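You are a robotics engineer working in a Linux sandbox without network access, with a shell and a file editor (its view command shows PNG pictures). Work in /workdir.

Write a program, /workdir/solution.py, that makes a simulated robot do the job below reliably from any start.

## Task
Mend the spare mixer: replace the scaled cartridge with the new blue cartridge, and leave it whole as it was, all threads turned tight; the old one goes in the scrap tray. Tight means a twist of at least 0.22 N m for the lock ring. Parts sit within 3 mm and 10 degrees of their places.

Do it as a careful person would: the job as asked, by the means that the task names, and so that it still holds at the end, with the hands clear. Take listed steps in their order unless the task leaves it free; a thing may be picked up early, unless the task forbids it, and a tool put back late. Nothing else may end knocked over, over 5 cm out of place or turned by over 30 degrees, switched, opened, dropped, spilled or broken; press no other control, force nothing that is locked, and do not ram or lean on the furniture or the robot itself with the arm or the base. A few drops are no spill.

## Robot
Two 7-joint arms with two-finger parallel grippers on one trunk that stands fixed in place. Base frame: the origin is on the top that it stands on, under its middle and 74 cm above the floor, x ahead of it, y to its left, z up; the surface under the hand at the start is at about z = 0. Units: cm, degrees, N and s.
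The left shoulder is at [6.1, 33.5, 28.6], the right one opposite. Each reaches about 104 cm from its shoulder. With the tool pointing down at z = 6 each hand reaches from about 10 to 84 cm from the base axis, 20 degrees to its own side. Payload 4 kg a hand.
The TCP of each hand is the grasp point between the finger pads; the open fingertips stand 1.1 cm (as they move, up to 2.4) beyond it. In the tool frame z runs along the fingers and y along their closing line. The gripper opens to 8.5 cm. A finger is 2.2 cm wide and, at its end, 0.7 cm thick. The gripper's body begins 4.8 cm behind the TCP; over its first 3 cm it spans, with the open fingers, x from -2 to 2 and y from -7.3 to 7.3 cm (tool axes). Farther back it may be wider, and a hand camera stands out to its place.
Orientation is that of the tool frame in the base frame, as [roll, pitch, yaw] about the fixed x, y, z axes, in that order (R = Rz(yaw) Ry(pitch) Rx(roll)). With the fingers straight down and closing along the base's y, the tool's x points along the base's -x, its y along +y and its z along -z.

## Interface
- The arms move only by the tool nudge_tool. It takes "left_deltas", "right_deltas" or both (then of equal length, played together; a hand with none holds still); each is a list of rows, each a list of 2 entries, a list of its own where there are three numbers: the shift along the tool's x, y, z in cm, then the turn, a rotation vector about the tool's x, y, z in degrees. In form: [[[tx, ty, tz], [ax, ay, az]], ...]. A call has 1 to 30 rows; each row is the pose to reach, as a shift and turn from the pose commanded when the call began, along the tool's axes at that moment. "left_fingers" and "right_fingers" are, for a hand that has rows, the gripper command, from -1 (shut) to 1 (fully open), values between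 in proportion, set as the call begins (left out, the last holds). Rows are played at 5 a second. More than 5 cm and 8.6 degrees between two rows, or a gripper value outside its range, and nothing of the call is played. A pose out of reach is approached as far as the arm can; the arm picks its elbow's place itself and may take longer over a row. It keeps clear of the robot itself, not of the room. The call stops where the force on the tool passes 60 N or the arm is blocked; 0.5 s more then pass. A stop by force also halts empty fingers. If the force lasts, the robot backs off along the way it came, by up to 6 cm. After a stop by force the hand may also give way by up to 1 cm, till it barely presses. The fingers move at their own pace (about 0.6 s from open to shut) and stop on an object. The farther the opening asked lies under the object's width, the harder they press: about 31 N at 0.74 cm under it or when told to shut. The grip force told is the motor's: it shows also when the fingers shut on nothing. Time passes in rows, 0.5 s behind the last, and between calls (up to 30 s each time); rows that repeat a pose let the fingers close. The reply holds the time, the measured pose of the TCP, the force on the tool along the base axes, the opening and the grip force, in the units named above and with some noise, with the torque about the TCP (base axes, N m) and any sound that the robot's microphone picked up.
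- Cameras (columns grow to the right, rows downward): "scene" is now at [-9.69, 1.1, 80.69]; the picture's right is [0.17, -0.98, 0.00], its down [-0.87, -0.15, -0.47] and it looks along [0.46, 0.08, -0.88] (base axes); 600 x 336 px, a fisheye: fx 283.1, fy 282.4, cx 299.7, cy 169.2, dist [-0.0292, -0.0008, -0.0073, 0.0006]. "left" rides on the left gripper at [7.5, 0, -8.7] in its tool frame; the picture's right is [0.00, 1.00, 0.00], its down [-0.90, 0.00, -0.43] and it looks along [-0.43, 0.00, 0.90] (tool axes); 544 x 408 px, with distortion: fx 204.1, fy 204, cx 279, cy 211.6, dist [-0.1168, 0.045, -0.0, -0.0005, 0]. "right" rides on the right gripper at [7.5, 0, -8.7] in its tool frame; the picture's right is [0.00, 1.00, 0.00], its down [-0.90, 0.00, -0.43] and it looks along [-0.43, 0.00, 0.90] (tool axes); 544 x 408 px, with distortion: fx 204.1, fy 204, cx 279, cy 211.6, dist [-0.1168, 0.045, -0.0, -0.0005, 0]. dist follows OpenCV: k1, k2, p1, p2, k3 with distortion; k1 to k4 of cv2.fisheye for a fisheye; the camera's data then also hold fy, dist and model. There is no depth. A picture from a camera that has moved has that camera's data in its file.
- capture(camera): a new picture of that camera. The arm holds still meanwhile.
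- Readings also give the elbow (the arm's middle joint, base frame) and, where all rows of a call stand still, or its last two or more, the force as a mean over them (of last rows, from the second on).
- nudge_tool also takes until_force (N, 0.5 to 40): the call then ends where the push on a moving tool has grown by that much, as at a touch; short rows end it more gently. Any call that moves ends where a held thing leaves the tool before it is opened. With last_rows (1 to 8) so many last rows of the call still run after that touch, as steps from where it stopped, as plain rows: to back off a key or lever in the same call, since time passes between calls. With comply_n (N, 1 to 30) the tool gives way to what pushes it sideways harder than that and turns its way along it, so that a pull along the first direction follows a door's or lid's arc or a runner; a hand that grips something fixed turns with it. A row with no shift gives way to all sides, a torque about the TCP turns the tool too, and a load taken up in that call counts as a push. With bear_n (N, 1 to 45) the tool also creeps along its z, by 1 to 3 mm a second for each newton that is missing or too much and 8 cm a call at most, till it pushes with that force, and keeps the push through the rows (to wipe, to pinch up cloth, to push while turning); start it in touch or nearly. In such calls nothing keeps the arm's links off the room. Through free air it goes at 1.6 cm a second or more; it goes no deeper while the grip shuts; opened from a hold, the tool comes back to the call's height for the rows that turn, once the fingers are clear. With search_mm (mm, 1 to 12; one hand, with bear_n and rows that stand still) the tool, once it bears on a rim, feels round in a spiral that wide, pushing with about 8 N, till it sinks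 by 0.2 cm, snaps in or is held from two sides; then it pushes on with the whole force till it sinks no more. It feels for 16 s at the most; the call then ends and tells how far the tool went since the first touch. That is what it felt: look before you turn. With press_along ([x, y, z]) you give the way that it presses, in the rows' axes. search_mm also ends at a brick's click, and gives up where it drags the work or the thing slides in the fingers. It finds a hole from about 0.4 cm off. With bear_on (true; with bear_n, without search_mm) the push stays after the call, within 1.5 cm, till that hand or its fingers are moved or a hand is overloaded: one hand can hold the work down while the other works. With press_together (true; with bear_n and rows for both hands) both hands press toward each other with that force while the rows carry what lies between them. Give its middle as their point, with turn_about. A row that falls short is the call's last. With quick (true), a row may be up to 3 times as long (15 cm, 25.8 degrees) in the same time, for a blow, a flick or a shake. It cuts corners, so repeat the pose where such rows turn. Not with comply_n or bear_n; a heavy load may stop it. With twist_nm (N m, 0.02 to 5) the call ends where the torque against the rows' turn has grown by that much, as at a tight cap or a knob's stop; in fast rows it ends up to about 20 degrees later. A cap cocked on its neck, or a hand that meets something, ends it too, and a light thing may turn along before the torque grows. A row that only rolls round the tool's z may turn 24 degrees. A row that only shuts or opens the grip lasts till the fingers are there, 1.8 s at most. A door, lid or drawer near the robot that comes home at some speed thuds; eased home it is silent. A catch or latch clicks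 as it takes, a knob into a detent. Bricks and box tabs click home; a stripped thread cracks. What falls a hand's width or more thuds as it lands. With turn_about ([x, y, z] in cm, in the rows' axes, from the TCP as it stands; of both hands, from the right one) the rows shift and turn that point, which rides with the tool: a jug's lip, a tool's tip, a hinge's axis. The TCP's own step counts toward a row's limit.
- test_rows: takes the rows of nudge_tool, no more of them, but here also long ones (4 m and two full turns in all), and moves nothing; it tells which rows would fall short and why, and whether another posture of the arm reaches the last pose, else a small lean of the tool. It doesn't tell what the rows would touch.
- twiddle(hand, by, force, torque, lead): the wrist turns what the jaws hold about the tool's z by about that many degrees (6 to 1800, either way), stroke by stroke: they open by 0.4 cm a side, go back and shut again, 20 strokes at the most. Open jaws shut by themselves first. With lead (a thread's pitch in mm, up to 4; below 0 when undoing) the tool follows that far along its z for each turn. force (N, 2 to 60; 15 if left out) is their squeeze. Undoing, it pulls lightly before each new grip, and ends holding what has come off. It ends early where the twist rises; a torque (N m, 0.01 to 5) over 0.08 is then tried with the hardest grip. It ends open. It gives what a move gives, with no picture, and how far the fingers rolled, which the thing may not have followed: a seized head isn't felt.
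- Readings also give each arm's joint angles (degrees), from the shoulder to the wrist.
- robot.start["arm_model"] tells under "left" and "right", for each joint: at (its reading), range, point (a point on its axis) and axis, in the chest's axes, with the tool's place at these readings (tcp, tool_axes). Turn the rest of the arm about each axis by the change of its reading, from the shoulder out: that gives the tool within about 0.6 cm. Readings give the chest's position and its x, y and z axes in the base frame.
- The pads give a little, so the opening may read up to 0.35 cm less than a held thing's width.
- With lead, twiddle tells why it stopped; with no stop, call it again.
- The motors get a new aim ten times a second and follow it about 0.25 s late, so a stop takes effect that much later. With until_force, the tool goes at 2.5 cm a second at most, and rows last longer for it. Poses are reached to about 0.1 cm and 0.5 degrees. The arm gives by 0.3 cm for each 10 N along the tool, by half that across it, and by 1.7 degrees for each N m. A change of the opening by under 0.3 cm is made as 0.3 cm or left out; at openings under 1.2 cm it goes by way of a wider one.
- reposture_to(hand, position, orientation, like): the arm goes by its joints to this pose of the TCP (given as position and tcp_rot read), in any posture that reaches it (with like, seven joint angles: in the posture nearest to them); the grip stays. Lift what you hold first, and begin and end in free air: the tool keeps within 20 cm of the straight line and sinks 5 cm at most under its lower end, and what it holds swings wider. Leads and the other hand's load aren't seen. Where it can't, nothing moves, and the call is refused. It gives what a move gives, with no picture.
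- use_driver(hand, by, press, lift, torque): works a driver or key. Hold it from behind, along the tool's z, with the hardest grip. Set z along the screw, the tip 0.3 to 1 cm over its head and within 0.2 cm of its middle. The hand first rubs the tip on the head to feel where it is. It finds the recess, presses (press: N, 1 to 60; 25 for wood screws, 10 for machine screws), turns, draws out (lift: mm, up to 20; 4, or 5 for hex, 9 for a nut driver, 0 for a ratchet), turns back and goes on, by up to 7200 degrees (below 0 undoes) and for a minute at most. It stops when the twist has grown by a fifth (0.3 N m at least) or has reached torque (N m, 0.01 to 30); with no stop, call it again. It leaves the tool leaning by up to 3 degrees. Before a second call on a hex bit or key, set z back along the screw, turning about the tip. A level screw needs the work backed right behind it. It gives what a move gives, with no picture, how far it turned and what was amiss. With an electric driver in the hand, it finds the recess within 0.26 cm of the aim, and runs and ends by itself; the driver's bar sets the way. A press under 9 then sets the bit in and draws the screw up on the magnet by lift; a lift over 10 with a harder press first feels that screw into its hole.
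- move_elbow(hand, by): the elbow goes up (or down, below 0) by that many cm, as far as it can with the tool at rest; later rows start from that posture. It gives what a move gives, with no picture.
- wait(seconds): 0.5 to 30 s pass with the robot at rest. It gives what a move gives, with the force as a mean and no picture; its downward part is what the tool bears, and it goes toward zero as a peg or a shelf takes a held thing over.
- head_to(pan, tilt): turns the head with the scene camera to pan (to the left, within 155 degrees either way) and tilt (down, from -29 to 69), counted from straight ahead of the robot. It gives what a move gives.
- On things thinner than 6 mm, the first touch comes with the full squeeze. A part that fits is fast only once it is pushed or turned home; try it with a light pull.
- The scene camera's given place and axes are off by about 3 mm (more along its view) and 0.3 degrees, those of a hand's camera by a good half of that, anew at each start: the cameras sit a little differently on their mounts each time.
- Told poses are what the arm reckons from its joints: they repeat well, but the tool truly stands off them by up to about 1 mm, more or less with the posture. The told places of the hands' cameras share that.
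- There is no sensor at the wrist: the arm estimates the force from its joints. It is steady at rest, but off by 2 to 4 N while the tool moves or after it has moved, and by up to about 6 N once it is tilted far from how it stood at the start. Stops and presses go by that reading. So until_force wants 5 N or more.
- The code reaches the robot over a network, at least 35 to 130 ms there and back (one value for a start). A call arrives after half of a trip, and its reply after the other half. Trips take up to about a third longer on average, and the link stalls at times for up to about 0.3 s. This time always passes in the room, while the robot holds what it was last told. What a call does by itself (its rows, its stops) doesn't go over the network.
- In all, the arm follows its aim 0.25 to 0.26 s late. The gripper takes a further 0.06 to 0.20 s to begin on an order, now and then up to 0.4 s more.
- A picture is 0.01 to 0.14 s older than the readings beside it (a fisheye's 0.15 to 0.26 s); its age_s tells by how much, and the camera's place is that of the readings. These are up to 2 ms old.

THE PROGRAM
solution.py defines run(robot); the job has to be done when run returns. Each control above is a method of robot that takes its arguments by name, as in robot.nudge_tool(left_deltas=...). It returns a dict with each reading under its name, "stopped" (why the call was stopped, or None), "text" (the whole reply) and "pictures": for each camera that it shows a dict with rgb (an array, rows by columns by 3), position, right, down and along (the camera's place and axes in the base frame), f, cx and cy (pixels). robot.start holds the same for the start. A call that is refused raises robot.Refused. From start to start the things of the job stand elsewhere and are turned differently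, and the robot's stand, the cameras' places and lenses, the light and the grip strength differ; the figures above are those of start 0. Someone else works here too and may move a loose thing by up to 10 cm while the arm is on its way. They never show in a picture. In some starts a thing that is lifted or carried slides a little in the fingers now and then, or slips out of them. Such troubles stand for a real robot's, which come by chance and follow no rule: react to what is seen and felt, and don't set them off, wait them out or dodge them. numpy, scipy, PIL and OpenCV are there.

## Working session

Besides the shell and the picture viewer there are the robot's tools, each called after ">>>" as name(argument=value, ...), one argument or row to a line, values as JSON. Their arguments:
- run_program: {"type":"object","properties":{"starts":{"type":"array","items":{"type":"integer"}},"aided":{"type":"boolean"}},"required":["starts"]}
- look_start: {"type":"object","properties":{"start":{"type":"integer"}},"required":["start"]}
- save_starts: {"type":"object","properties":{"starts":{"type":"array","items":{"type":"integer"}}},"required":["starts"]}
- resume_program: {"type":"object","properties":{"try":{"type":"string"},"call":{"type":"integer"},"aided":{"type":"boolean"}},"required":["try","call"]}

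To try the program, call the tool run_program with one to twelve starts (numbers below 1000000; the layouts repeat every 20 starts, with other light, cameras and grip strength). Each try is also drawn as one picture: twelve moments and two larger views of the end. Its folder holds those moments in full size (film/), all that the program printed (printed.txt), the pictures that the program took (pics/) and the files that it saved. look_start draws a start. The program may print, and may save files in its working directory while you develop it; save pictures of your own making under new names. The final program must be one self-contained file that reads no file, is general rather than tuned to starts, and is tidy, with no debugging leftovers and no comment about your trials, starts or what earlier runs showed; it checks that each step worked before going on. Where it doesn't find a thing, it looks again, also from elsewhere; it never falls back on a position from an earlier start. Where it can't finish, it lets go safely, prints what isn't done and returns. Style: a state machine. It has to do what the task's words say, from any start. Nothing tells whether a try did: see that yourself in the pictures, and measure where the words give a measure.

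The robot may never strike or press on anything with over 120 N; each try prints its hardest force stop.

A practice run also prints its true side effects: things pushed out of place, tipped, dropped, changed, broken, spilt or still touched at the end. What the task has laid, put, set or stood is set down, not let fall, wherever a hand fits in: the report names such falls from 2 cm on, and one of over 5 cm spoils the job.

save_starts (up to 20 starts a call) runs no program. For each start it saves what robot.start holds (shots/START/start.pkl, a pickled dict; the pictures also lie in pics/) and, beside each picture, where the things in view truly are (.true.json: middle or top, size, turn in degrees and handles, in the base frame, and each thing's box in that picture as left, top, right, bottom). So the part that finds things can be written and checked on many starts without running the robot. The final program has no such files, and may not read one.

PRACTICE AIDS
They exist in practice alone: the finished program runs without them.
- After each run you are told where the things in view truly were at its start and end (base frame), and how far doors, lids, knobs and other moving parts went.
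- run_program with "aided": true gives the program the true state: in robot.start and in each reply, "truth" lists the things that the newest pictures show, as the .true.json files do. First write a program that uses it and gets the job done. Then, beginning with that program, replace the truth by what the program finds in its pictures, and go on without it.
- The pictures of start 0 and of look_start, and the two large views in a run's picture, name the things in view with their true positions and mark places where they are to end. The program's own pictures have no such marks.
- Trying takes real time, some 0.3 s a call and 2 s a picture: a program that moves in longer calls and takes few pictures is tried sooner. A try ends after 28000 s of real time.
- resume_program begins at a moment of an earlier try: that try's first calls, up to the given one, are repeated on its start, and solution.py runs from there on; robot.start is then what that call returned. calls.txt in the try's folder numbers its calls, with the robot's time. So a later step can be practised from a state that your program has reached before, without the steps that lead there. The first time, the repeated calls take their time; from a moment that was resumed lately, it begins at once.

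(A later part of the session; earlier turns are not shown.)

```bash
cd /workdir/dev; sed -n 481,1000p sol.py
```

```text
    def way(self, goals, step, turn):
        """The poses along straight legs to the goals, with a pause at each corner."""
        poses, here = [], self.pose
        for goal in goals:
            leg = goal - here
            count = max(np.linalg.norm(leg[:3]) / step, (np.linalg.norm(leg[3:]) + 1) / turn)
            poses += [*np.linspace(here, goal, int(count) + 2)[1:], goal]
            here = goal
        return poses

    def play(self, rows, opening=None, **options):
        """Play rows. Gives why the call was stopped, if it was."""
        options[f"{self.side}_deltas"] = rows
        if opening is not None:
            options[f"{self.side}_fingers"] = float(np.clip(opening / 4.25 - 1, -1, 1))
        self.reply = self.robot.nudge_tool(**options)
        return self.reply["stopped"]

    def follow(self, goals, step=4.0, **options):
        poses = self.way(goals, step, 8.0)
        for first in range(0, len(poses), 30):
            if self.play(self.rows(poses[first:first + 30]), **options):
                break
        return self.reply["stopped"]

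    def stay(self, rows=3, **options):
        return self.play([[[0, 0, 0], [0, 0, 0]]] * rows, **options)

    def roll(self, angle, rate, pitch=0.0, **options):
        """Turn the hand about its own axis, rising along a thread of this pitch."""
        turns = np.linspace(0, angle, int(abs(angle) / rate) + 2)[1:].tolist()
        return self.play([[[0, 0, -pitch * turn / 360], [0, 0, -turn]] for turn in turns], **options)

    def is_cramped(self):
        joints = self.reading("joint angles")
        return joints[1] < -15 or max(abs(joints[2]), abs(joints[4])) > 50

    def straighten(self):
        """Bring the elbow back up and the twisting joints back to their middle."""
        self.reply = self.robot.move_elbow(hand=self.side, by=40)
        joints = self.reading("joint angles")
        like = [40, 10, 0, joints[3], 0, 60, joints[6]]
        self.reply = self.robot.reposture_to(hand=self.side, position=self.reading("position"),
                                             orientation=self.reading("tcp_rot"), like=like)

    def can_follow(self, goals):
        rows = self.rows(self.way(goals, 50.0, 80.0))
        return "every row is in reach" in self.robot.test_rows(**{f"{self.side}_deltas": rows})


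def hand_discs(opening):
    """The hand's undersides, as level discs (x, y, z, radius) in its frame."""
    side = opening / 2
    finger = [(-0.7, side + 0.45, -2.3, 0.5), (0.7, side + 0.45, -2.3, 0.5),
              (0, side + 1.2, 3.0, 1.9), (0, 4.6, 5.5, 2.0), (-6, 2.2, 10.5, 2.5)]
    body = [(0, 0, 4.8, 3.0), (0, 0, 7.5, 4.2), (4.2, 0, 8.0, 2.0), (-8.3, 0, 8.0, 2.0),
            (0, 0, 14, 4.5), (0, 0, 22, 5.0)]
    return np.vstack([finger, np.multiply(finger, [1, -1, 1, 1]), body])


def boxes_of(part, pose):
    """Upright cylinders round a part."""
    boxes = []
    for x, bottom, top, radius in part.shape:
        foot, head = place(pose, [(x, 0, bottom), (x, 0, top)])
        bulge = radius * abs(np.sin(np.radians(pose[TILT])))
        middle = make_pose((foot + head) / 2, head[Z] + bulge, pose[YAW])
        boxes.append(Box(middle, (apart(foot, head) / 2, 0), radius, head[Z] - foot[Z] + 2 * bulge))
    return boxes


def clearance(poses, discs, boxes):
    """The least gap between discs that ride on these poses and the boxes."""
    points = np.array([place(pose, discs[:, :3]) for pose in poses])
    low = points[..., Z] - np.outer(np.abs(np.sin(np.radians(np.array(poses)[:, TILT]))), discs[:, 3])
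    return min(np.maximum(box.outside(points) - discs[:, 3], low - box.pose[Z]).min() for box in boxes)


class Hold:
    """How a part sits in the hand."""

    def __init__(self, part, pose, hand, width):
        self.part, self.width = part, width
        self.axes = frame(hand).T @ frame(pose)
        self.offset = frame(hand).T @ (pose[:3] - hand[:3]) * [1, 0, 1]
        self.discs = np.array([[*(self.axes @ (x, 0, bottom) + self.offset), radius]
                               for x, bottom, _, radius in part.shape])

    def hand_for(self, pose):
        axes = frame(pose) @ self.axes.T
        yaw, tilt = angles_of(axes)
        return np.r_[pose[:3] - axes @ self.offset, wrap(yaw, YAW_LOW), tilt]

    def pose_at(self, hand):
        return np.r_[place(hand, self.offset), angles_of(frame(hand) @ self.axes)]


# ---------------------------------------------------------------- the job

class Job:
    """The state machine. Each state does one step and returns the next state."""

    def __init__(self, robot):
        self.robot = robot
        self.arm = Arm(robot, "left")
        self.gain = None                # the hand camera's white balance
        self.camera_error = np.zeros(3)
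        self.board = self.tray = self.mixer = None
        self.top = HANDLE               # the mixer's uppermost part
        self.proud = 0.0                # how far that stands above its seat
        self.places = {}                # the poses of the loose parts
        self.held = None
        self.astray = None              # a part that has slipped from the hand
        self.rebuilding = False
        self.done = set()               # the parts that are where they are to end
        self.visits = Counter()

    def run(self):
        state = self.find_work
        while state:
            self.visits[state] += 1
            try:
                state = state()
            except (Trouble, self.robot.Refused) as trouble:
                print(f"{state.__name__}: {trouble}")
                state = None if state == self.leave else self.recover
            if state and (self.visits[self.recover] > 14 or self.visits[self.inspect] > 45):
                state = self.leave
        missing = [part.name for part in (OLD, *STACK[1:]) if part not in self.done]
        print(f"Not done: {', '.join(missing)} not in place." if missing else "The mixer is mended.")

    # ------------------------------------------------------------ states

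    def find_work(self):
        """Find the board with the head's camera and take the right hand out of the way."""
        for pan in (0, 25, -25):
            self.robot.head_to(pan=pan, tilt=62)
            picture = self.robot.capture(camera="scene")["pictures"]["scene"]
            board = find_board(View(picture, white_balance(picture["rgb"])))
            if board:
                idle = Arm(self.robot, "right")
                aside = make_pose(board.pose[:2] + [3, -43.5], CEILING - 1, -44)
                if idle.follow([at_height(idle.pose, aside[Z]), aside]):
                    raise Trouble("the right hand is blocked")
                self.board = board
                return self.survey
        print("The board is not to be seen.")
        return None

    def survey(self):
        """Find the mixer and the tray from above, and learn the hand camera's error."""
        self.mixer = None
        for spot in self.vantages():
            view = self.look_down(spot, 40, yaw=0)
            self.board = find_board(view) or self.board
            self.tray = find_tray(view) or self.tray
            mixer = find_mixer(view, self.board)
            if mixer is not None and self.tray:
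                break
        else:
            raise Trouble("the mixer or the tray is not to be seen")
        self.mixer = mixer
        for guess in self.sightings(view, BLUE)[:1]:
            self.places.setdefault(BLUE, guess)
        first, first_axes = self.look_into_mixer(yaw=0), frame(self.arm.pose)
        second, second_axes = self.look_into_mixer(yaw=180), frame(self.arm.pose)
        error = np.linalg.lstsq((first_axes - second_axes)[:2, :2], (second - first)[:2], rcond=None)[0]
        if np.linalg.norm(error) > 0.7:
            self.mixer = None
            raise Trouble("the mixer has moved")
        self.camera_error[:2] += error
        return self.inspect

    def inspect(self):
        """Look into the mixer and choose the next step."""
        self.ease_arm()
        self.look_into_mixer(yaw=90)
        astray, self.astray = self.astray, None
        if astray and astray is not self.top:
            self.locate(astray)
        self.rebuilding = self.top is None or self.rebuilding and self.top is not OLD
        if not self.rebuilding:
            return self.unscrew if self.top is RING else self.take_off
        if OLD not in self.done and self.visits[self.scrap] < 5:
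            return self.scrap
        if self.top and self.top not in self.done:
            return self.tighten if self.top is RING else self.press_home
        return self.leave if self.top is HANDLE else self.put_on

    def take_off(self):
        """Pull the uppermost part off the mixer."""
        if self.top is OLD:
            self.look_at_tray()
        pose = raised(self.home(self.top), self.proud)
        hand = raised(pose, self.top.grip)
        self.reach_round(hand, self.top.width)
        self.grab(self.top, pose, hand)
        return self.put_away

    def unscrew(self):
        """Undo the ring stroke by stroke until a light pull brings it off."""
        hand = make_pose(self.mixer, RING.seat + RING.grip, STROKE[0])
        self.reach_round(hand, RING.width)
        self.pinch(RING.width)
        stroke = STROKE[1] - STROKE[0]
        for turned in range(stroke, 2 * THREAD_TURN + 1, stroke):
            self.arm.roll(stroke, 15, PITCH)
            end = self.arm.pose
            if turned > THREAD_TURN:
                if not self.arm.follow([raised(end, 1.5)], step=0.25, until_force=6):
                    self.held = Hold(RING, raised(end, -RING.grip), end, RING.width)
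                    return self.put_away
                self.arm.follow([end], step=0.5)
            self.regrip_ring(raised(hand, PITCH * min(turned, THREAD_TURN) / 360))
        raise Trouble("the ring does not come off")

    def put_away(self):
        """Lift the held part clear of the mixer and set it down: in the tray, if it is scrap."""
        part = self.held.part
        self.move([raised(self.arm.pose, part.entry)], step=1.0)
        self.top = STACK[STACK.index(BLUE if part is OLD else part) - 1]
        self.proud = 0.0
        self.set_down()
        return self.inspect

    def scrap(self):
        """See that the old cartridge has been set down in the tray."""
        view = self.look_at_tray()
        floor = place(at_height(self.tray.pose, TRAY_FLOOR + 1), np.mgrid[-4:4:0.2, -3:3:0.2, 0:1].T[0])
        if OLD in self.places and is_scale(view.colour_at(floor)).mean() > 0.1:
            self.done.add(OLD)
        else:
            self.pick_up(OLD)
            self.set_down()
        return self.inspect

    def put_on(self):
        """Fetch the next part and lower it into its place."""
        part = STACK[STACK.index(self.top) + 1]
        self.pick_up(part)
        home = self.home(part)
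        if not part.grip_turns:
            home[YAW] = self.arm.pose[YAW]
        hand = self.held.hand_for(home)
        above = raised(hand, part.entry + 1.4)
        self.travel(above)
        for x, y in PROBES:
            self.settle(shifted(above, x, y))
            if self.touch(hand[Z] - 0.8) < hand[Z] + part.caught:
                self.release()
                return self.inspect
            self.move([at_height(self.arm.pose, above[Z])], step=1.0)
        raise Trouble(f"the {part.name} does not go on")

    def tighten(self):
        """Screw the ring down stroke by stroke until it stops the wrist time after time."""
        hand = make_pose(self.mixer, RING.seat + RING.grip + PITCH * THREAD_TURN / 360, STROKE[1])
        self.reach_round(hand, RING.width)
        self.pinch(RING.width)
        self.touch(hand[Z] - 1.0)
        turned, stops = 0.0, 0
        while stops < (3 if turned > THREAD_TURN - 100 else 6):
            if turned > 2 * THREAD_TURN:
                raise Trouble("the ring does not get tight")
            if self.arm.pose[YAW] < STROKE[0] + 20:
                self.regrip_ring(raised(hand, -PITCH * min(turned, THREAD_TURN) / 360))
            before = self.arm.pose[YAW]
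            stopped = self.arm.roll(STROKE[0] - before, 10, PITCH, twist_nm=TIGHT)
            gone = before - self.arm.pose[YAW]
            turned += gone
            stops = (stops if gone < 30 else 0) + bool(stopped)
        # The wrist springs back from a stop, so the last turn is an unguarded one forward.
        self.arm.roll(-20, 5)
        self.release()
        if self.feel(RING) > 0.3:
            return self.unscrew
        self.done.add(RING)
        return self.inspect

    def press_home(self):
        """Feel whether the uppermost part is on its seat, and press it home."""
        self.proud = self.feel(self.top, press=12 if self.top is BLUE else 27)
        if self.proud > 0.35:
            print(f"The {self.top.name} stands {self.proud:.1f} cm proud.")
            return self.take_off
        self.proud = 0.0
        self.done.add(self.top)
        return self.inspect

    def recover(self):
        """Get the hand empty and clear after a step has failed."""
        self.arm.stay(5)
        if self.held and self.arm.opening > 0.4:
            self.held.width = self.arm.opening
            self.set_down()
        else:
            self.astray, self.held = self.held.part if self.held else self.astray, None
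            self.arm.stay(opening=self.arm.opening + 1.5)
            self.move([at_height(self.arm.pose, SAFE_HEIGHT)])
        if self.board is None:
            return self.find_work
        return self.survey if self.mixer is None else self.inspect

    def leave(self):
        """Let go of what is held and take the hand clear of the work."""
        if self.held and self.arm.opening > 0.4:
            self.held.width = self.arm.opening
            self.set_down()
        self.held = None
        self.arm.stay(opening=self.arm.opening + 1.5)
        self.move([at_height(self.arm.pose, CEILING)])
        return None

    # ------------------------------------------------------------ what stands where

    def home(self, part):
        return at_height(self.mixer, part.seat)

    def block(self):
        middle = place(self.mixer, (3.3, 0, 0))
        return Box(make_pose(middle, BLOCK_TOP, self.mixer[YAW]), (9.3, 5.5), depth=BLOCK_TOP - BOARD_TOP)

    def ground(self, xy):
        """The height of what a loose part rests on at this place."""
        tops = ((self.block(), BLOCK_TOP), (self.tray, TRAY_FLOOR), (self.board, BOARD_TOP))
        return next((z for box, z in tops if box.outside(xy) < 0), 0.0)

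    def standing(self, but=None):
        """Boxes round the mixer's metal and the loose parts."""
        top = STEM_TOP if self.top else NECK_TOP
        spout = make_pose(place(self.mixer, (8, 0, 0)), 14.3, self.mixer[YAW])
        boxes = [Box(at_height(self.mixer, top), rounding=2.9, depth=top - BLOCK_TOP),
                 Box(spout, (7, 0), 1.2, depth=5.0)]
        if self.top is HANDLE:
            boxes += boxes_of(HANDLE, self.home(HANDLE))
        for part, pose in self.places.items():
            boxes += boxes_of(part, pose) if part is not but else []
        return boxes

    def obstacles(self, but=None):
        """All that the hand keeps clear of, with the leaflet that leans behind the board."""
        if self.mixer is None:
            return [Box(at_height(self.board.pose, SAFE_HEIGHT - 6), self.board.half)]
        boxes = [self.block(), *self.standing(but)]
        length, width = self.tray.half
        for x, y in ((length, 0), (-length, 0), (0, width), (0, -width)):
            middle = make_pose(place(self.tray.pose, (0.96 * x, 0.96 * y, 0)), TRAY_RIM, self.tray.pose[YAW])
            boxes.append(Box(middle, (length - abs(x), width - abs(y)), 0.25))
        for step in range(5):
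            middle = place(self.board.pose, (0, -self.board.half[1] - 12 - 3 * step, 0))
            boxes.append(Box(make_pose(middle, 4.5 * (step + 1), self.board.pose[YAW]), (45, 10)))
        return boxes

    def discs(self, opening):
        return np.vstack([hand_discs(opening), self.held.discs]) if self.held else hand_discs(opening)

    # ------------------------------------------------------------ looking

    def look(self):
        picture = self.robot.capture(camera="left")["pictures"]["left"]
        if self.gain is None:
            self.gain = white_balance(picture["rgb"])
        return View(picture, self.gain, frame(self.arm.pose) @ self.camera_error)

    def look_down(self, xy, height, yaw):
        """Take a picture with the camera straight above a place, at about this height and yaw."""
        choices = [(rise, turn) for rise in (0, 3, 6, 10, 14) for turn in range(-150, 181, 30)
                   if height + rise - CAMERA[Z] <= CEILING]
        for rise, turn in sorted(choices, key=lambda choice: 25 * choice[0] + abs(choice[1])):
            hand = make_pose(xy, height + rise, wrap(yaw + turn, YAW_LOW))
            hand[:3] = place(hand, -CAMERA)
            if clearance([hand], hand_discs(8.5), self.obstacles()) > 1.2 and self.can_reach(hand):
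                self.travel(hand, opening=8.5)
                return self.look()
        raise Trouble("no place to look from is in reach")

    def vantages(self):
        spots = [(0, 2), (0, 8), (-14, 2), (14, 2), (0, -6), (-14, -5), (14, -5)]
        return [place(self.board.pose, (*spot, 0)) for spot in spots]

    def look_into_mixer(self, yaw):
        for _ in range(4):
            view = self.look_down(self.mixer, 32.5, yaw)
            seen = read_mixer(view, self.mixer)
            if seen:
                self.mixer, self.top = seen
                if apart(self.mixer, view.position) < 0.5:
                    return self.mixer
            elif (rough := find_mixer(view, self.board)) is not None:
                self.mixer = rough
            else:
                break
        self.mixer = None
        raise Trouble("the mixer is not where it was")

    def look_at_tray(self):
        for spot, height in [(self.tray.pose, 26), *((spot, 40) for spot in self.vantages())]:
            view = self.look_down(spot, height, yaw=90)
            if tray := find_tray(view):
                self.tray = tray
                return view
        raise Trouble("the tray is not to be seen")

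    def sightings(self, view, part):
        """Rough poses of the patches in a picture that could be this part, the likeliest first."""
        mask = part.colour(view.smooth) & ~view.covered(self.standing(but=part), 0.3)
        mask &= view.covered([self.board], 8.0 if part is BLUE else 0.0)
        blobs = [blob for blob in view.blobs(mask, BOARD_TOP + 2) if 0.4 < blob.area / part.area < 3]
        blobs.sort(key=lambda blob: abs(np.log(blob.area / part.area)))
        return [make_pose(blob.core, self.ground(blob.core), bearing(blob.middle - blob.core))
                for blob in blobs]

    def measure(self, part, guess):
        """A loose part's exact pose, if it is about where it is thought to be."""
        for _ in range(4):
            self.places[part] = guess
            height = max(guess[Z] + part.shape[-1][2] + 14.5, 19.7)
            view = self.look_down(guess, height, guess[YAW] if part is HANDLE else 90)
            pose, quality = read_part(view, part, at_height(guess, self.ground(guess)))
            if quality > 0.55 and apart(pose, view.position) < 0.5:
                self.places[part] = pose
                return pose
            guesses = [pose] if quality > 0.55 else self.sightings(view, part)
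            if not guesses:
                break
            guess = min(guesses, key=lambda other: apart(other, guess))
        del self.places[part]
        return None

    def locate(self, part):
        """Find a loose part: first where it was, then all over the board."""
        if part in self.places and (pose := self.measure(part, self.places[part])) is not None:
            return pose
        for spot in self.vantages():
            for guess in self.sightings(self.look_down(spot, 40, yaw=0), part)[:2]:
                if (pose := self.measure(part, guess)) is not None:
                    return pose
        raise Trouble(f"the {part.name} is not to be seen")

    def still_there(self, part, pose):
        seen, quality = self.look().fit(part.edges[:2], pose)
        return quality > 0.25 and apart(seen, pose) < 0.6

    # ------------------------------------------------------------ going

    def route(self, goal, opening):
        """Up, over and down to a pose, no higher than is needed to pass what stands between."""
        start, discs, boxes = self.arm.pose, self.discs(opening), self.obstacles()
        for height in [*np.arange(max(start[Z], goal[Z]), CEILING), CEILING]:
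            corners = [at_height(start, height), at_height(goal, height)]
            if clearance(np.linspace(*corners, 40), discs, boxes) > (2.2 if self.held else 1.0):
                break
        goals = corners + [goal]
        return [pose for pose, last in zip(goals, [start] + corners) if np.abs(pose - last).max() > 0.01]

    def ease_arm(self):
        if self.arm.is_cramped():
            self.travel(make_pose(self.mixer, SAFE_HEIGHT, 120))
            with suppress(self.robot.Refused):
                self.arm.straighten()

    def can_reach(self, goal):
        return self.arm.can_follow(self.route(goal, self.arm.opening) or [goal])

    def check_hold(self):
        if self.held and abs(self.arm.opening - self.held.width) > 0.45:
            raise Trouble(f"the {self.held.part.name} has slipped")

    def move(self, goals, **options):
        stopped = self.arm.follow(goals, **options)
        self.check_hold()
        if stopped or np.linalg.norm((self.arm.pose - goals[-1])[:3]) > 1.2:
            raise Trouble(stopped or "the hand falls short")

    def travel(self, goal, opening=None):
        if opening is not None and self.arm.pose[Z] < 11:
            self.move([at_height(self.arm.pose, 11)])
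        goals = self.route(goal, max(opening or 0, self.arm.opening))
        self.move(goals or [goal], opening=opening)

    def settle(self, goal):
        for _ in range(3):
            if apart(self.arm.pose, goal) > 0.04 or abs(self.arm.pose[Z] - goal[Z]) > 0.1:
                self.move([goal])

    def touch(self, lowest):
        """Go straight down until something bears the hand twice alike. Gives the height of that."""
        goal, last = at_height(self.arm.pose, lowest), np.inf
        for _ in range(4):
            stopped = self.arm.follow([goal], step=0.25, until_force=6)
            self.check_hold()
            height = self.arm.pose[Z]
            if last - height < 0.2:
                return last
            if not stopped:
                break
            last = height
        raise Trouble("nothing is felt under the hand")

    # ------------------------------------------------------------ handling

    def reach_round(self, hand, width):
        """Bring the open fingers down on both sides of a part on the mixer."""
        self.travel(raised(hand, 4.5), opening=width + 2)
        self.lower_to(hand)

    def lower_to(self, hand):
        for _ in range(2):
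            self.arm.follow([hand], step=0.5, until_force=8)
            if self.arm.pose[Z] < hand[Z] + 0.25:
                return self.settle(hand)
        raise Trouble("something is under the fingers")

    def pinch(self, width):
        self.arm.stay(opening=0)
        if abs(self.arm.opening - width) > 0.35:
            raise Trouble(f"the fingers hold {self.arm.opening:.1f} cm, not {width:.1f}")

    def grab(self, part, pose, hand):
```

```bash
cd /workdir/dev; cat wrap.py; cat ed.py; cat ds.py; ls /workdir /workdir/runs /workdir/runs/024
```

```text
# ======================= dev wrapper =======================
import pickle, sys, traceback, builtins, time as _time
_LOG = open('log.txt', 'w')
def log(*a):
    print(*a, file=_LOG); _LOG.flush()
_print = builtins.print
np.set_printoptions(precision=2, suppress=True, linewidth=200)
NAMES = ['blue cartridge', 'lock ring', 'dome cover', 'mixer handle', 'scaled cartridge', 'spare mixer', 'scrap tray']
def _axis(t):
    a = np.radians(t['yaw']); k = {'spare mixer': 4.87, 'mixer handle': 3.38, 'blue cartridge': -0.15, 'scaled cartridge': -0.15}.get(t['name'], 0)
    return np.array(t['centre'][:2]) + k * np.array([np.cos(a), np.sin(a)])
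class Proxy:
    def __init__(s, r):
        s.r = r; s.start = r.start; s.Refused = r.Refused; s.T = {}; s.data = []; s.last = r.start; s.job = None; s.n = 0; s.rel = None; s.note(r.start)
    def note(s, rep):
        held = s.job.held.part.name.replace('handle', 'mixer handle') if s.job and s.job.held else None
        if not held: s.rel = None
        for t in rep.get('truth') or []:
            n = t['name']
            if n not in NAMES: continue
            o = s.T.get(n)
            if n == held:
                R = Rotation.from_euler('xyz', s.last['left_tcp_rot'], degrees=True).as_matrix()
                rel = R.T @ (np.array(t['centre']) - s.last['left_position'])
                if s.rel is None: s.rel = (rel, t['tilt'])
                elif np.linalg.norm(rel - s.rel[0]) > 0.25 or abs(t['tilt'] - s.rel[1]) > 2:
                    log('   !! INHAND', s.last['time'], n, rel - s.rel[0], 'tilt', t['tilt'], t['centre'], 'op', s.last['left_opening']); s.rel = (rel, t['tilt'])
            elif o and (np.linalg.norm(np.array(o['centre']) - t['centre']) > 0.25 or (n != 'lock ring' and abs(wrap(o['yaw'] - t['yaw'])) > 2)):
                log('   !! MOVED', s.last['time'], n, o['centre'], o['yaw'], '->', t['centre'], t['yaw'], t['tilt'])
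            s.T[n] = t
    def __getattr__(s, name):
        f = getattr(s.r, name)
        def g(**kw):
            s.n += 1
            if s.n > globals().get('LIMIT', 900): raise RuntimeError('call limit')
            rep = f(**kw)
            if 'left_position' in rep:
                s.last = rep
                if rep['stopped'] and 'as much as was asked' not in rep['stopped']: log('   !! STOP', s.n, rep['time'], rep['left_position'], rep['stopped'])
                if rep.get('heard'): log('   heard', rep['time'], rep['heard'])
            s.note(rep)
            if name == 'capture':
                s.data.append(dict(call=s.n, state=s.state, pic=rep['pictures'][kw['camera']], last={k: v for k, v in s.last.items() if k not in ('pictures', 'truth')}, known=dict(s.T), gain=s.job.gain, err=s.job.camera_error.copy()))
            if name == 'test_rows' and 'every row is in reach' not in rep: log('   unreachable', rep['text'][:150].replace('\n', ' | '))
            return rep
        return g
def _trace(cls, name, fmt=None, state=False):
    f = getattr(cls, name)
    def g(self, *a, **k):
        if state: P.state = name; log(name.upper(), 'call', P.n, 't', P.last['time'], self.top.name if self.top else None)
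        r = f(self, *a, **k)
        if fmt: log('  ', name, *fmt(self, a, r))
        return r
    g.__name__ = name; setattr(cls, name, g)
def _err(name, pose):
    t = P.T.get(name.replace('handle', 'mixer handle'))
    if t is None or pose is None: return ''
    return 'err', pose[:2] - (_foot(t['name'])[:2] if t['name'] in CEN else _axis(t)), round(wrap(pose[3] - t['yaw'] - 180), 1), 'tilt', t['tilt']
for _n in STATES if 'STATES' in globals() else 'find_work survey inspect take_off unscrew put_away scrap put_on tighten press_home recover leave'.split(): _trace(Job, _n, state=True)
_trace(Job, 'look_into_mixer', lambda s, a, r: (r, s.top and s.top.name, *_err('spare mixer', r)))
_trace(Job, 'measure', lambda s, a, r: (a[0].name, r, *_err(a[0].name, r)))
CEN = {'mixer handle': (3.39, 0, 1.45), 'blue cartridge': (-0.15, 0, 3.4), 'scaled cartridge': (-0.15, 0, 3.4), 'dome cover': (0, 0, 1.45), 'lock ring': (0, 0, 0.85)}
def _foot(n):
    t = P.T[n]; p = make_pose(t['centre'], t['centre'][2], t['yaw'] + 180, t['tilt']); p[:3] = place(p, -np.array(CEN[n])); return p
def _hold(s):
    if not s.held or not P.T: return ()
    n = s.held.part.name.replace('handle', 'mixer handle')
    if n not in P.T: return ()
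    f = _foot(n); e = f - s.held.pose_at(s.arm.pose); e[3] = wrap(e[3])
    return 'true-believed', e, 'off axis', f[:2] - _axis(P.T['spare mixer']) if apart(f, s.mixer) < 2 else ''
_trace(Job, 'touch', lambda s, a, r: (r, 'lowest', round(a[0], 2), *_hold(s)))
_trace(Job, 'feel', lambda s, a, r: (a[0].name, round(r, 2)))
_trace(Job, 'grab', lambda s, a, r: (a[0].name, s.arm.pose, s.held.offset, s.arm.opening))
_trace(Job, 'still_there', lambda s, a, r: (r,))
_st = Arm.straighten
def _s(s):
    j = s.reading('joint angles'); t = s.reply['time']
    try: _st(s)
    finally: log('   straighten', j, '->', s.reading('joint angles'), round(s.reply['time'] - t, 1), [l for l in s.reply['text'].split('\n') if not l.startswith(('left_', 'right_', 'chest', 'head', 'time'))])
Arm.straighten = _s
_trace(Job, 'release', lambda s, a, r: (s.arm.pose,))
_trace(Arm, 'roll', lambda s, a, r: (round(a[0]), 'yaw', round(s.pose[3], 1), 'z', s.pose[2], 'T', s.reading('ft_torque')[2], 'F', s.reading('wrist_force'), bool(r), P.T.get('lock ring', {}).get('yaw')))
_fit = View.fit
def _f(self, edges, pose, **k):
    r = _fit(self, edges, pose, **k); _LOG.write(' q%.2f/%.2f' % (r[1], apart(r[0], pose))); return r
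View.fit = _f
def run(robot):
    global P
    P = Proxy(robot); P.state = ''
    def pr(*a, **k):
        if k.get('file') is None: log('  ##', *a)
        _print(*a, **k)
    builtins.print = pr
    P.job = Job(P)
    try:
        if 'prepare' in globals(): prepare(P.job)
        P.job.run()
    except Exception:
        log(traceback.format_exc()); _print(traceback.format_exc()[-600:])
    finally:
        builtins.print = _print
        log('END', P.n, P.last['time'], [(n, t['centre'], t['yaw'], t['tilt']) for n, t in P.T.items()])
        pickle.dump(P.data, open('data.pkl', 'wb'))
class Ed:
    def __init__(s,f): s.f=f; s.s=open(f).read()
    def rep(s,a,b):
        assert s.s.count(a)==1,(s.s.count(a),a)
        s.s=s.s.replace(a,b)
    def fn(s,name,new,indent=4):
        """replace a def (up to the next def/class/section at the same or lower indent)"""
        import re
        m=list(re.finditer(r'^%sdef %s\('%(' '*indent,name),s.s,re.M)); assert len(m)==1,(name,len(m))
        a=m[0].start(); e=re.compile(r'\n\n+(?= {0,%d}[^ \n])'%indent).search(s.s,a)
        end=e.start()+1 if e else len(s.s)
        if not new: end=e.end()
        s.s=s.s[:a]+new+s.s[end:]
    def save(s): open(s.f,'w').write(s.s); compile(s.s,s.f,'exec')
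import pickle, glob, numpy as np, cv2
def load(pat='runs/019_start*'):
    out=[]
    for d in sorted(glob.glob('/workdir/'+pat)):
        try: D=pickle.load(open(d+'/data.pkl','rb'))
        except Exception as e: continue
        for i,x in enumerate(D): x['run']=d.split('/')[-1]; x['i']=i; out.append(x)
    return out
def sheet(ims,cols,out='/workdir/pics/m.png',scale=1.0,labels=None):
    ims=[cv2.resize(np.ascontiguousarray(i),None,fx=scale,fy=scale,interpolation=cv2.INTER_CUBIC if scale>=1 else cv2.INTER_AREA) for i in ims]
    ims=[np.dstack([i]*3) if i.ndim==2 else i for i in ims]
    h=max(i.shape[0] for i in ims);w=max(i.shape[1] for i in ims);rows=(len(ims)+cols-1)//cols
    S=np.zeros((h*rows,w*cols,3),np.uint8)
    for k,i in enumerate(ims):
        i=i.copy()
        if labels: cv2.putText(i,str(labels[k]),(2,12),0,0.42,(0,0,0),3); cv2.putText(i,str(labels[k]),(2,12),0,0.42,(255,255,255),1)
        S[k//cols*h:k//cols*h+i.shape[0],k%cols*w:k%cols*w+i.shape[1]]=i
    cv2.imwrite(out,S[...,::-1])
/workdir:
dev
pics
runs
shots
solution.py
start0

/workdir/runs:
002_start0
003_start0
004_start0
005_start0
006_start0
007_start0
008_start0
009_start0
010_start0
011_start0
012_start0
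013_start0
014_start0
015_start0
016_start0
017_start1
018_start2
018_start3
018_start4
018_start5
018_start6
018_start7
019_start10
019_start11
019_start12
019_start13
019_start14
019_start15
019_start16
019_start17
019_start18
019_start19
019_start8
019_start9
020_start0
021_start0
022_start0
022_start2
023_start1
023_start14
023_start3
023_start5
023_start8
023_start9
024_start10
024_start14
024_start4
024_start5
024_start6
024_start7
024_start8
024_start9ls: cannot access '/workdir/runs/024': No such file or directory
```

```bash
cd /workdir/dev; sed -n 995,1100p sol.py
```

```text
    def pinch(self, width):
        self.arm.stay(opening=0)
        if abs(self.arm.opening - width) > 0.35:
            raise Trouble(f"the fingers hold {self.arm.opening:.1f} cm, not {width:.1f}")

    def grab(self, part, pose, hand):
        hand = np.r_[self.arm.pose[:3], hand[3:]]
        self.pinch(part.width)
        self.held = Hold(part, pose, hand, part.width)
        self.places.pop(part, None)

    def release(self):
        self.held = None
        self.arm.stay(opening=self.arm.opening + 2)
        self.move([raised(self.arm.pose, 4.5)])

    def grasps(self, part, pose):
        """Poses of the hand on a loose part, with the part's, the best first."""
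        choices = []
        for turn in part.grip_turns or range(0, 360, 30):
            yaw = wrap(turn + (pose[YAW] if part.grip_turns else 90), YAW_LOW)
            own = pose if part.grip_turns else make_pose(pose, pose[Z], yaw)
            for lean in (0, 15, -15, 30, -30):
                tilt = pose[TILT] * np.cos(np.radians(turn)) + lean
                hand = make_pose(pose, pose[Z], yaw, tilt)
                pads = place(pose, (0, 0, part.grip - 1.4 + abs(np.sin(np.radians(lean)))))
                hand[:3] = pads + frame(hand) @ (0, 0, 1.4)
                room = clearance([hand], hand_discs(part.width + 2), self.obstacles(but=part))
                if room > 0.1:
                    cost = abs(lean) + 0.03 * abs(yaw - 120) - 8 * min(room, 2)
                    choices.append((cost, hand, own))
        return [choice[1:] for choice in sorted(choices, key=lambda choice: choice[0])]

    def pick_up(self, part):
        for _ in range(4):
            for hand, pose in self.grasps(part, self.locate(part)):
                if self.can_reach(hand):
                    break
            else:
                raise Trouble(f"the hand cannot get at the {part.name}")
            self.travel(raised(hand, 5), opening=part.width + 2)
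            if self.still_there(part, pose):
                self.lower_to(hand)
                if self.still_there(part, pose):
                    return self.grab(part, pose, hand)
        raise Trouble(f"the {part.name} does not keep its place")

    def free_spots(self):
        """Poses on the board with room for the held part and the hand, the nearest first."""
        part, now = self.held.part, self.held.pose_at(self.arm.pose)
        if part is OLD:
            yield make_pose(self.tray.pose, TRAY_FLOOR, now[YAW])
        length, width = np.subtract(self.board.half, 4.0)
        spots = place(self.board.pose, np.mgrid[-length:length:1.0, -width:width:1.0, 0:1].reshape(3, -1).T)
        discs, boxes = self.discs(part.width + 2), self.obstacles()
        handy, spout = shifted(self.mixer, -2, 9), shifted(self.mixer, 20, 0)
        for spot in sorted(spots, key=lambda spot: apart(spot, handy) - 0.6 * apart(spot, spout)):
            pose = make_pose(spot, BOARD_TOP, self.mixer[YAW] if part is HANDLE else now[YAW])
            on_board = max(self.board.outside(box.pose) for box in boxes_of(part, pose)) < -3
            if on_board and self.ground(spot) == BOARD_TOP:
                if clearance([self.held.hand_for(pose)], discs, boxes) > 1.5:
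                    yield pose

    def set_down(self):
        part = self.held.part
        for pose in self.free_spots():
            hand = self.held.hand_for(pose)
            if self.can_reach(hand):
                self.travel(raised(hand, 2.5))
                self.touch(hand[Z] - 1.5)
                self.places[part] = pose
                return self.release()
        raise Trouble(f"there is no room for the {part.name}")

    def regrip_ring(self, hand):
        self.arm.stay(opening=RING.width + 1.5)
        self.arm.roll(hand[YAW] - self.arm.pose[YAW], 22)
        self.settle(hand)
        self.pinch(RING.width)

    def feel(self, part, press=0):
        """Rest the fingertips on a part on the mixer. Gives how far it stands above its seat."""
        opening, height = part.probe
        hand = at_height(self.mixer, height)
        self.travel(raised(hand, 3.5), opening=opening)
        self.arm.stay(2)
        felt = self.touch(height - 0.8)
        if press and felt < height + 0.6:
            self.arm.stay(10, bear_n=press)
            felt = self.arm.pose[Z]
        above = raised(hand, 4)
        if self.arm.follow([above]):
            self.move([above])
        return felt - height


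def run(robot):
    Job(robot).run()
```

```bash
cd /workdir/runs; cut -c1-220 024_start9/log.txt | head -230
```

```text
FIND_WORK call 0 t 0.0 handle
SURVEY call 3 t 4.8 handle
 q0.93/0.11 q0.47/0.11 q0.00/0.80 q0.06/1.00   look_into_mixer [30.35 -6.51  0.   90.49  0.  ] handle err [ 0.25 -0.04] 0.5 tilt 0
 q0.88/0.63 q0.48/0.63 q0.06/0.87 q0.08/0.47 q0.82/0.02 q0.45/0.02 q0.01/0.76 q0.07/1.09   look_into_mixer [29.73 -6.48  0.   90.14  0.  ] handle err [-0.37 -0.01] 0.1 tilt 0
INSPECT call 15 t 16.8 handle
 q0.92/0.30 q0.46/0.30 q0.00/0.66 q0.00/0.89   look_into_mixer [30.03 -6.49  0.   89.12  0.  ] handle err [-0.07 -0.02] -0.9 tilt 0
TAKE_OFF call 18 t 20.7 handle
   grab handle [30.04 -6.56 19.61 88.9   0.1 ] [ 0.05 -0.   -2.56] 3.41
PUT_AWAY call 24 t 29.6 handle
   heard 30.8 pop
   touch 3.58 lowest 2.06 true-believed [0.06 0.01 0.03 0.7  0.  ] off axis 
   release [ 20.14 -14.98   8.11  89.3   -0.  ]
INSPECT call 31 t 41.5 dome cover
 q0.92/0.03 q0.93/0.03 q0.17/0.14 q0.06/0.86   look_into_mixer [30.02 -6.52  0.   90.05  0.  ] dome cover err [-0.08 -0.05] 0.0 tilt 0
TAKE_OFF call 35 t 45.4 dome cover
   grab dome cover [30.05 -6.49 16.34 90.3   0.2 ] [-0.06  0.   -2.48] 5.51
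PUT_AWAY call 41 t 54.3 dome cover
   heard 55.7 pop
   touch 3.54 lowest 1.98 true-believed [ 0.01  0.01 -0.03 -0.3   1.  ] off axis 
   release [ 19.98 -20.75   8.02  90.3   -0.1 ]
INSPECT call 48 t 66.8 lock ring
 q0.20/0.31 q0.50/0.05 q0.69/0.03 q0.27/0.10   look_into_mixer [29.99 -6.51  0.   89.19  0.  ] lock ring err [-0.11  0.06] -0.8 tilt 0
UNSCREW call 52 t 70.9 lock ring
   roll 240 yaw 255.3 z 16.43 T -0.02 F [2.1, 0.9, -3.0] False 150.0
   roll -240 yaw 14.7 z 16.47 T -0.01 F [-3.7, 1.0, -1.4] False 151.0
   roll 240 yaw 255.3 z 16.53 T -0.04 F [-1.6, 1.4, -0.5] False 31.0
   roll -240 yaw 15.1 z 16.58 T -0.14 F [-1.7, -0.6, -1.0] False 31.0
   roll 240 yaw 255.3 z 16.63 T -0.02 F [0.4, 0.8, -0.5] False -91.0
   roll -240 yaw 14.8 z 16.73 T -0.17 F [-2.1, -0.9, -1.4] False -91.0
   roll 240 yaw 255.3 z 16.73 T -0.13 F [1.0, 0.5, -0.6] False 150.0
   roll -240 yaw 14.3 z 16.82 T 0.0 F [-0.8, 2.2, -0.4] False 151.0
   roll 240 yaw 255.4 z 16.84 T 0.02 F [-1.6, 0.0, -1.6] False 31.0
   !! MOVED 140.7 lock ring [30.0, -6.5, 15.4] 31.0 -> [30.1, -6.5, 17.0] 30.0 0
PUT_AWAY call 83 t 140.7 lock ring
   !! STOP 84 142.1 [30.05, -6.56, 21.62] stopped in row 5 (left hand): the held thing left the tool; the commanded pose is now the measured one
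  ## put_away: the lock ring has slipped
RECOVER call 84 t 142.1 lock ring
INSPECT call 87 t 146.5 lock ring
 q0.13/0.36 q0.50/0.03 q0.82/0.02 q0.26/0.25   look_into_mixer [29.97 -6.53  0.   89.02  0.  ] lock ring err [-0.13  0.04] -1.0 tilt 0
UNSCREW call 90 t 152.2 lock ring
   !! MOVED 166.3 lock ring [30.1, -6.5, 15.4] 32.0 -> [30.4, -6.2, 15.4] 40.0 0
   !! MOVED 166.3 scaled cartridge [30.1, -6.7, 15.2] -90.0 -> [30.5, -6.4, 15.2] -85.0 0
   !! MOVED 166.3 spare mixer [30.1, -1.7, 8.1] -90.0 -> [29.9, -1.4, 8.1] -85.0 0
   roll 240 yaw 254.3 z 16.39 T -0.57 F [3.4, -3.9, -3.4] False 40.0
   roll -239 yaw 15.9 z 16.41 T -0.15 F [-1.9, 1.4, 0.9] False 40.0
   !! STOP 103 179.0 [29.96, -6.84, 16.62] stopped in row 7 (left hand): the held thing left the tool; the commanded pose is now the measured one
   !! MOVED 179.0 blue cartridge [26.0, 17.7, 4.4] 86.0 -> [24.3, 20.1, 4.4] 87.0 0
   !! MOVED 179.0 lock ring [30.4, -6.2, 15.4] 40.0 -> [29.9, -3.2, 15.4] 21.0 0
   !! MOVED 179.0 dome cover [20.0, -20.8, 2.5] -90.0 -> [18.7, -18.5, 2.5] -90.0 0
   !! MOVED 179.0 mixer handle [20.2, -11.5, 2.5] -90.0 -> [18.7, -9.3, 2.5] -89.0 0
   !! MOVED 179.0 scaled cartridge [30.5, -6.4, 15.2] -85.0 -> [29.9, -3.4, 15.2] -77.0 0
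   !! MOVED 179.0 spare mixer [29.9, -1.4, 8.1] -85.0 -> [28.8, 1.5, 8.1] -77.0 0
   !! MOVED 179.0 scrap tray [34.6, -24.5, 2.3] -90.0 -> [33.2, -22.1, 2.3] -90.0 0
   roll 240 yaw 99.8 z 16.62 T -0.02 F [-2.1, -0.4, -1.6] True 21.0
   !! MOVED 182.4 lock ring [29.9, -3.2, 15.4] 21.0 -> [32.4, -2.7, 16.0] 14.0 10
   !! MOVED 182.4 scaled cartridge [29.9, -3.4, 15.2] -77.0 -> [32.5, -2.8, 15.8] -77.0 10
   !! MOVED 182.4 spare mixer [28.8, 1.5, 8.1] -77.0 -> [30.1, 1.8, 8.8] -77.0 10
   roll -85 yaw 14.7 z 16.92 T 0.28 F [-9.2, -1.5, 3.4] False 14.0
   !! MOVED 183.4 lock ring [32.4, -2.7, 16.0] 14.0 -> [32.7, -2.6, 16.0] 13.0 11
   !! MOVED 187.2 blue cartridge [24.3, 20.1, 4.4] 87.0 -> [27.4, 19.1, 4.4] 88.0 0
   !! MOVED 187.2 lock ring [32.7, -2.6, 16.0] 13.0 -> [33.6, -4.1, 15.4] 28.0 0
   !! MOVED 187.2 dome cover [18.7, -18.5, 2.5] -90.0 -> [22.6, -19.6, 2.5] -88.0 0
   !! MOVED 187.2 mixer handle [18.8, -9.3, 2.5] -89.0 -> [22.6, -10.0, 1.9] -84.0 19
   !! MOVED 187.2 scaled cartridge [32.8, -2.7, 15.8] -77.0 -> [33.6, -4.2, 15.2] -76.0 0
   !! MOVED 187.2 spare mixer [30.2, 1.8, 8.9] -77.0 -> [32.4, 0.6, 8.1] -76.0 0
   !! MOVED 187.2 scrap tray [33.3, -22.1, 2.3] -90.0 -> [37.3, -22.9, 2.3] -88.0 0
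  ## unscrew: the fingers hold 0.0 cm, not 4.9
RECOVER call 109 t 187.2 lock ring
INSPECT call 112 t 192.2 lock ring
   straighten [26.2, 31.5, -56.3, 77.4, 25.8, 84.8, -21.1] -> [54.7, 21.9, -6.0, 78.7, 2.3, 79.8, -0.9] 3.5 []
 q0.10/0.77 q0.12/0.67 q0.11/0.76 q0.08/0.39  ## inspect: the mixer is not where it was
RECOVER call 118 t 202.0 lock ring
SURVEY call 121 t 206.3 lock ring
 q0.13/0.29 q0.50/0.08 q0.83/0.08 q0.26/0.25   look_into_mixer [ 33.47  -4.08   0.   104.72   0.  ] lock ring err [-0.11  0.04] 0.7 tilt 0
 q0.20/0.27 q0.50/0.02 q0.86/0.03 q0.25/0.19   look_into_mixer [ 33.47  -4.11   0.   103.88   0.  ] lock ring err [-0.11  0.01] -0.1 tilt 0
INSPECT call 142 t 228.2 lock ring
 q0.12/0.33 q0.50/0.01 q0.82/0.02 q0.24/0.19   look_into_mixer [ 33.48  -4.11   0.   104.15   0.  ] lock ring err [-0.09  0.02] 0.1 tilt 0
UNSCREW call 145 t 232.0 lock ring
   roll 240 yaw 255.3 z 16.4 T -0.06 F [-1.0, 0.4, -0.9] False -92.0
   roll -240 yaw 14.8 z 16.45 T 0.0 F [-1.2, 0.4, -0.1] False -92.0
   roll 240 yaw 255.1 z 16.52 T -0.12 F [-1.3, -0.2, -0.6] False 147.0
   roll -240 yaw 15.2 z 16.5 T -0.18 F [-2.5, 0.0, 1.7] False 147.0
   roll 240 yaw 255.0 z 16.7 T -0.05 F [-2.3, -1.5, -0.6] False 27.0
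   roll -240 yaw 14.9 z 16.74 T -0.12 F [-1.9, 0.7, -0.5] False 27.0
   roll 240 yaw 255.2 z 16.72 T -0.33 F [1.2, 2.5, -0.9] False -94.0
   roll -240 yaw 14.8 z 16.73 T -0.02 F [-2.2, -0.2, -0.8] False -94.0
   roll 240 yaw 255.3 z 16.8 T -0.03 F [-1.8, 0.2, -1.0] False 146.0
   !! MOVED 301.8 lock ring [33.5, -4.1, 15.4] 146.0 -> [33.5, -4.1, 17.0] 146.0 0
PUT_AWAY call 176 t 301.8 lock ring
   touch 3.24 lowest 1.75 true-believed [-0.03  0.03  0.07 70.9  -0.1 ] off axis 
   release [ 39.58  11.97   7.72 255.1    0.1 ]
INSPECT call 183 t 314.4 blue cartridge
 q0.17/0.35 q0.25/0.80 q0.18/0.36 q0.83/0.02   look_into_mixer [ 33.49  -4.09   0.   104.31   0.  ] scaled cartridge err [-0.09  0.04] 0.3 tilt 0
TAKE_OFF call 187 t 321.5 scaled cartridge
   grab scaled cartridge [ 33.49  -4.07  19.08 104.6   -0.1 ] [-0.03  0.   -7.31] 0.91
PUT_AWAY call 193 t 330.6 scaled cartridge
   touch 8.7 lowest 7.21 true-believed [ 0.06  0.01  0.02 -0.6   0.  ] off axis 
   release [ 37.35 -22.93  13.19 104.6   -0.  ]
INSPECT call 200 t 342.9 None
 q0.22/0.28 q0.27/0.32 q0.22/0.32 q0.72/0.03   look_into_mixer [ 33.52  -4.1    0.   104.32   0.  ] None err [-0.06  0.03] 0.3 tilt 0
SCRAP call 203 t 346.0 None
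INSPECT call 206 t 348.6 None
 q0.23/0.36 q0.28/0.41 q0.22/0.25 q0.83/0.05   look_into_mixer [ 33.5   -4.14   0.   104.29   0.  ] None err [-0.08 -0.01] 0.3 tilt 0
PUT_ON call 209 t 351.4 None
 q0.07/0.36 q0.13/0.64 q0.09/0.22 q0.97/0.20 q1.00/0.00 q1.00/0.00   measure blue cartridge [ 27.3   18.95   1.   -92.61   0.  ] err [0.01 0.  ] -0.6 tilt 0
 q0.78/0.12   still_there True
 q0.73/0.16   still_there True
   grab blue cartridge [27.3  18.95  8.43 87.5  -0.2 ] [-0.01 -0.   -7.42] 0.88
   touch 19.25 lowest 18.37 true-believed [ 0.04 -0.01 -0.    0.1  -0.3 ] off axis [-0.01 -0.03]
   release [ 33.46  -4.22  23.72 283.9    0.1 ]
INSPECT call 230 t 382.8 None
 q0.17/1.08 q0.21/0.84 q0.18/0.40 q0.82/0.02   look_into_mixer [ 33.49  -4.12   0.   104.16   0.  ] blue cartridge err [-0.08  0.  ] 0.2 tilt 0
PRESS_HOME call 233 t 389.1 blue cartridge
   touch 20.97 lowest 20.1
   feel blue cartridge 0.07
INSPECT call 239 t 400.7 blue cartridge
 q0.20/1.06 q0.21/0.86 q0.15/0.38 q0.84/0.02   look_into_mixer [ 33.51  -4.14   0.   104.21   0.  ] blue cartridge err [-0.07 -0.01] 0.2 tilt 0
PUT_ON call 242 t 402.5 blue cartridge
 q0.76/0.03 q0.77/0.00   measure lock ring [  39.65   11.95    1.   -104.8     0.  ] err [-0.05 -0.05] -70.8 tilt 0
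 q0.77/0.11   still_there True
 q0.80/0.17   still_there True
   grab lock ring [ 39.66  11.92   3.25 210.    -0.2 ] [-0.02  0.   -2.2 ] 4.89
   !! STOP 253 417.6 [39.63, 11.9, 17.0] stopped in row 5 (left hand): the held thing left the tool; the commanded pose is now the measured one
  ## put_on: the lock ring has slipped
RECOVER call 253 t 417.6 blue cartridge
INSPECT call 256 t 422.2 blue cartridge
 q0.20/1.06 q0.24/0.84 q0.10/0.26 q0.83/0.01   look_into_mixer [ 33.51  -4.13   0.   104.26   0.  ] blue cartridge err [-0.07  0.  ] 0.3 tilt 0
 q0.80/0.58 q0.80/0.00 q0.84/0.00 q0.84/0.00   measure lock ring [  39.36   12.27    1.   -154.97    0.  ] err [-0.04 -0.03] -123.0 tilt 0
PUT_ON call 268 t 437.6 blue cartridge
 q0.82/0.02 q0.82/0.00   measure lock ring [  39.37   12.28    1.   -154.97    0.  ] err [-0.03 -0.02] -123.0 tilt 0
 q0.77/0.12   still_there True
 q0.77/0.14   still_there True
   grab lock ring [ 39.39  12.29   3.28 209.9    0.2 ] [ 0.01 -0.   -2.29] 4.89
   touch 17.08 lowest 15.59 true-believed [ -0.08  -0.01  -0.24 123.2   -0.2 ] off axis [0.02 0.03]
   release [ 33.48  -4.09  21.57 210.3    0.3 ]
INSPECT call 285 t 463.0 blue cartridge
 q0.10/0.41 q0.50/0.05 q0.85/0.05 q0.16/0.22   look_into_mixer [ 33.46  -4.13   0.   104.01   0.  ] lock ring err [-0.02 -0.  ] 0.0 tilt 0
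TIGHTEN call 288 t 467.5 lock ring
   touch 16.84 lowest 15.8
   roll -240 yaw 14.9 z 16.74 T -0.16 F [1.9, -0.9, 0.9] False -87.0
   roll 240 yaw 255.4 z 16.74 T -0.02 F [-2.5, 1.7, -0.5] False -87.0
   roll -240 yaw 14.4 z 16.61 T -0.01 F [-2.0, -1.8, 0.2] False 33.0
   roll 240 yaw 255.1 z 16.61 T -0.09 F [-2.1, -0.1, 0.1] False 33.0
   roll -240 yaw 15.1 z 16.49 T -0.01 F [-2.4, 0.9, 2.5] False 153.0
   roll 240 yaw 255.0 z 16.5 T -0.13 F [-0.7, 1.0, -1.0] False 153.0
   roll -240 yaw 14.8 z 16.39 T -0.15 F [1.2, -3.3, -0.5] False -87.0
   roll 240 yaw 255.4 z 16.4 T -0.01 F [-2.3, 1.2, -1.1] False -87.0
   !! STOP 314 541.5 [33.49, -4.12, 16.36] stopped in row 14 (left hand): the torque grew by the amount asked; the commanded pose is now the measured one
   roll -240 yaw 123.1 z 16.36 T -0.3 F [0.4, 0.4, -0.2] True 141.0
   !! STOP 315 542.5 [33.51, -4.13, 16.36] stopped in row 2 (left hand): the torque grew by the amount asked; the commanded pose is now the measured one
   roll -108 yaw 118.9 z 16.36 T -0.39 F [-0.6, 0.5, 0.6] True 136.0
   !! STOP 316 543.4 [33.49, -4.09, 16.35] stopped in row 2 (left hand): the torque grew by the amount asked; the commanded pose is now the measured one
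   roll -104 yaw 117.5 z 16.35 T -0.51 F [-0.6, 0.4, 1.3] True 136.0
   roll -20 yaw 99.2 z 16.34 T 0.67 F [-5.0, 4.2, 3.0] False 134.0
   release [33.54 -4.11 20.9  98.1  -0.3 ]
   touch 18.13 lowest 17.3
   feel lock ring 0.03
INSPECT call 324 t 556.7 lock ring
   straighten [95.8, 35.4, 76.6, 81.3, -34.5, 89.5, 38.4] -> [51.9, 21.5, -1.9, 79.3, 0.3, 79.3, 6.6] 4.7 []
 q0.13/0.38 q0.30/0.09 q0.73/0.07 q0.35/0.12   look_into_mixer [ 33.39  -4.14   0.   103.88   0.  ] lock ring err [-0.09 -0.01] -0.1 tilt 0
PUT_ON call 330 t 565.9 lock ring
 q0.03/1.11 q0.04/0.15 q0.64/0.10 q0.64/0.00   measure dome cover [  22.51  -19.62    1.   -134.84    0.  ] err [-0.09 -0.02] 133.2 tilt 0
 q0.60/0.12   still_there True
 q0.61/0.18   still_there True
   grab dome cover [ 22.52 -19.67   3.53 120.     0.1 ] [ 0.03 -0.   -2.52] 5.49
   touch 16.47 lowest 15.57 true-believed [  0.07   0.06   0.   -28.     0.  ] off axis [0.02 0.03]
   release [ 33.38  -4.14  20.96 120.     0.1 ]
INSPECT call 349 t 592.0 lock ring
 q0.93/0.04 q0.94/0.03 q0.47/0.03 q0.10/0.43   look_into_mixer [ 33.42  -4.16   0.   104.13   0.  ] dome cover err [-0.06 -0.03] 0.1 tilt 0
PRESS_HOME call 352 t 594.0 dome cover
   touch 19.18 lowest 18.25
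   heard 604.6 snap
   !! STOP 358 605.4 [33.31, -4.11, 21.5] stopped in row 2 (left hand): the held thing left the tool; the commanded pose is now the measured one
   feel dome cover 0.02
INSPECT call 359 t 606.4 dome cover
 q0.93/0.07 q0.92/0.05 q0.50/0.04 q0.10/0.43   look_into_mixer [ 33.46  -4.14   0.   104.3    0.  ] dome cover err [-0.02 -0.01] 0.3 tilt 0
PUT_ON call 362 t 608.1 dome cover
 q0.03/0.75 q0.05/0.94 q0.10/0.20 q0.42/0.35 q0.54/0.63 q0.81/0.00   measure handle [ 22.97 -13.7    1.58  95.56  19.  ] err [-0.01 -0.04] -0.4 tilt 19
 q0.61/0.14   still_there True
 q0.54/0.10   still_there True
   grab handle [ 22.86 -12.85   4.02  95.83  18.6 ] [-0.05 -0.   -2.57] 3.41
   touch 19.89 lowest 18.82 true-believed [0.11 0.   0.17 2.1  1.9 ] off axis [ 0.07 -0.08]
   !! MOVED 636.4 mixer handle [32.6, -0.9, 18.8] -74.0 -> [32.7, -0.8, 18.5] -76.0 4
   release [ 33.47  -4.11  24.36 104.3   -0.3 ]
INSPECT call 385 t 637.6 dome cover
 q0.97/0.01 q0.49/0.01 q0.00/0.53 q0.09/1.11   look_into_mixer [ 33.47  -4.14   0.   104.25   0.  ] handle err [-0.01 -0.02] 0.3 tilt 0
PRESS_HOME call 388 t 639.3 handle
   touch 21.75 lowest 20.83
   heard 650.2 snap
   feel handle 0.01
INSPECT call 394 t 651.2 handle
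 q0.90/0.02 q0.46/0.02 q0.00/0.58 q0.05/1.10   look_into_mixer [ 33.48  -4.12   0.   103.73   0.  ] handle err [0. 0.] -0.3 tilt 0
LEAVE call 397 t 652.9 handle
  ## The mixer is mended.
END 399 655.6 [('blue cartridge', [33.5, -4.3, 15.2], -76.0, 0), ('dome cover', [33.5, -4.1, 15.3], -87.0, 0), ('mixer handle', [32.7, -0.8, 18.5], -76.0, 0), ('spare mixer', [32.3, 0.6, 8.1], -76.0, 0), ('scrap tray', [
```

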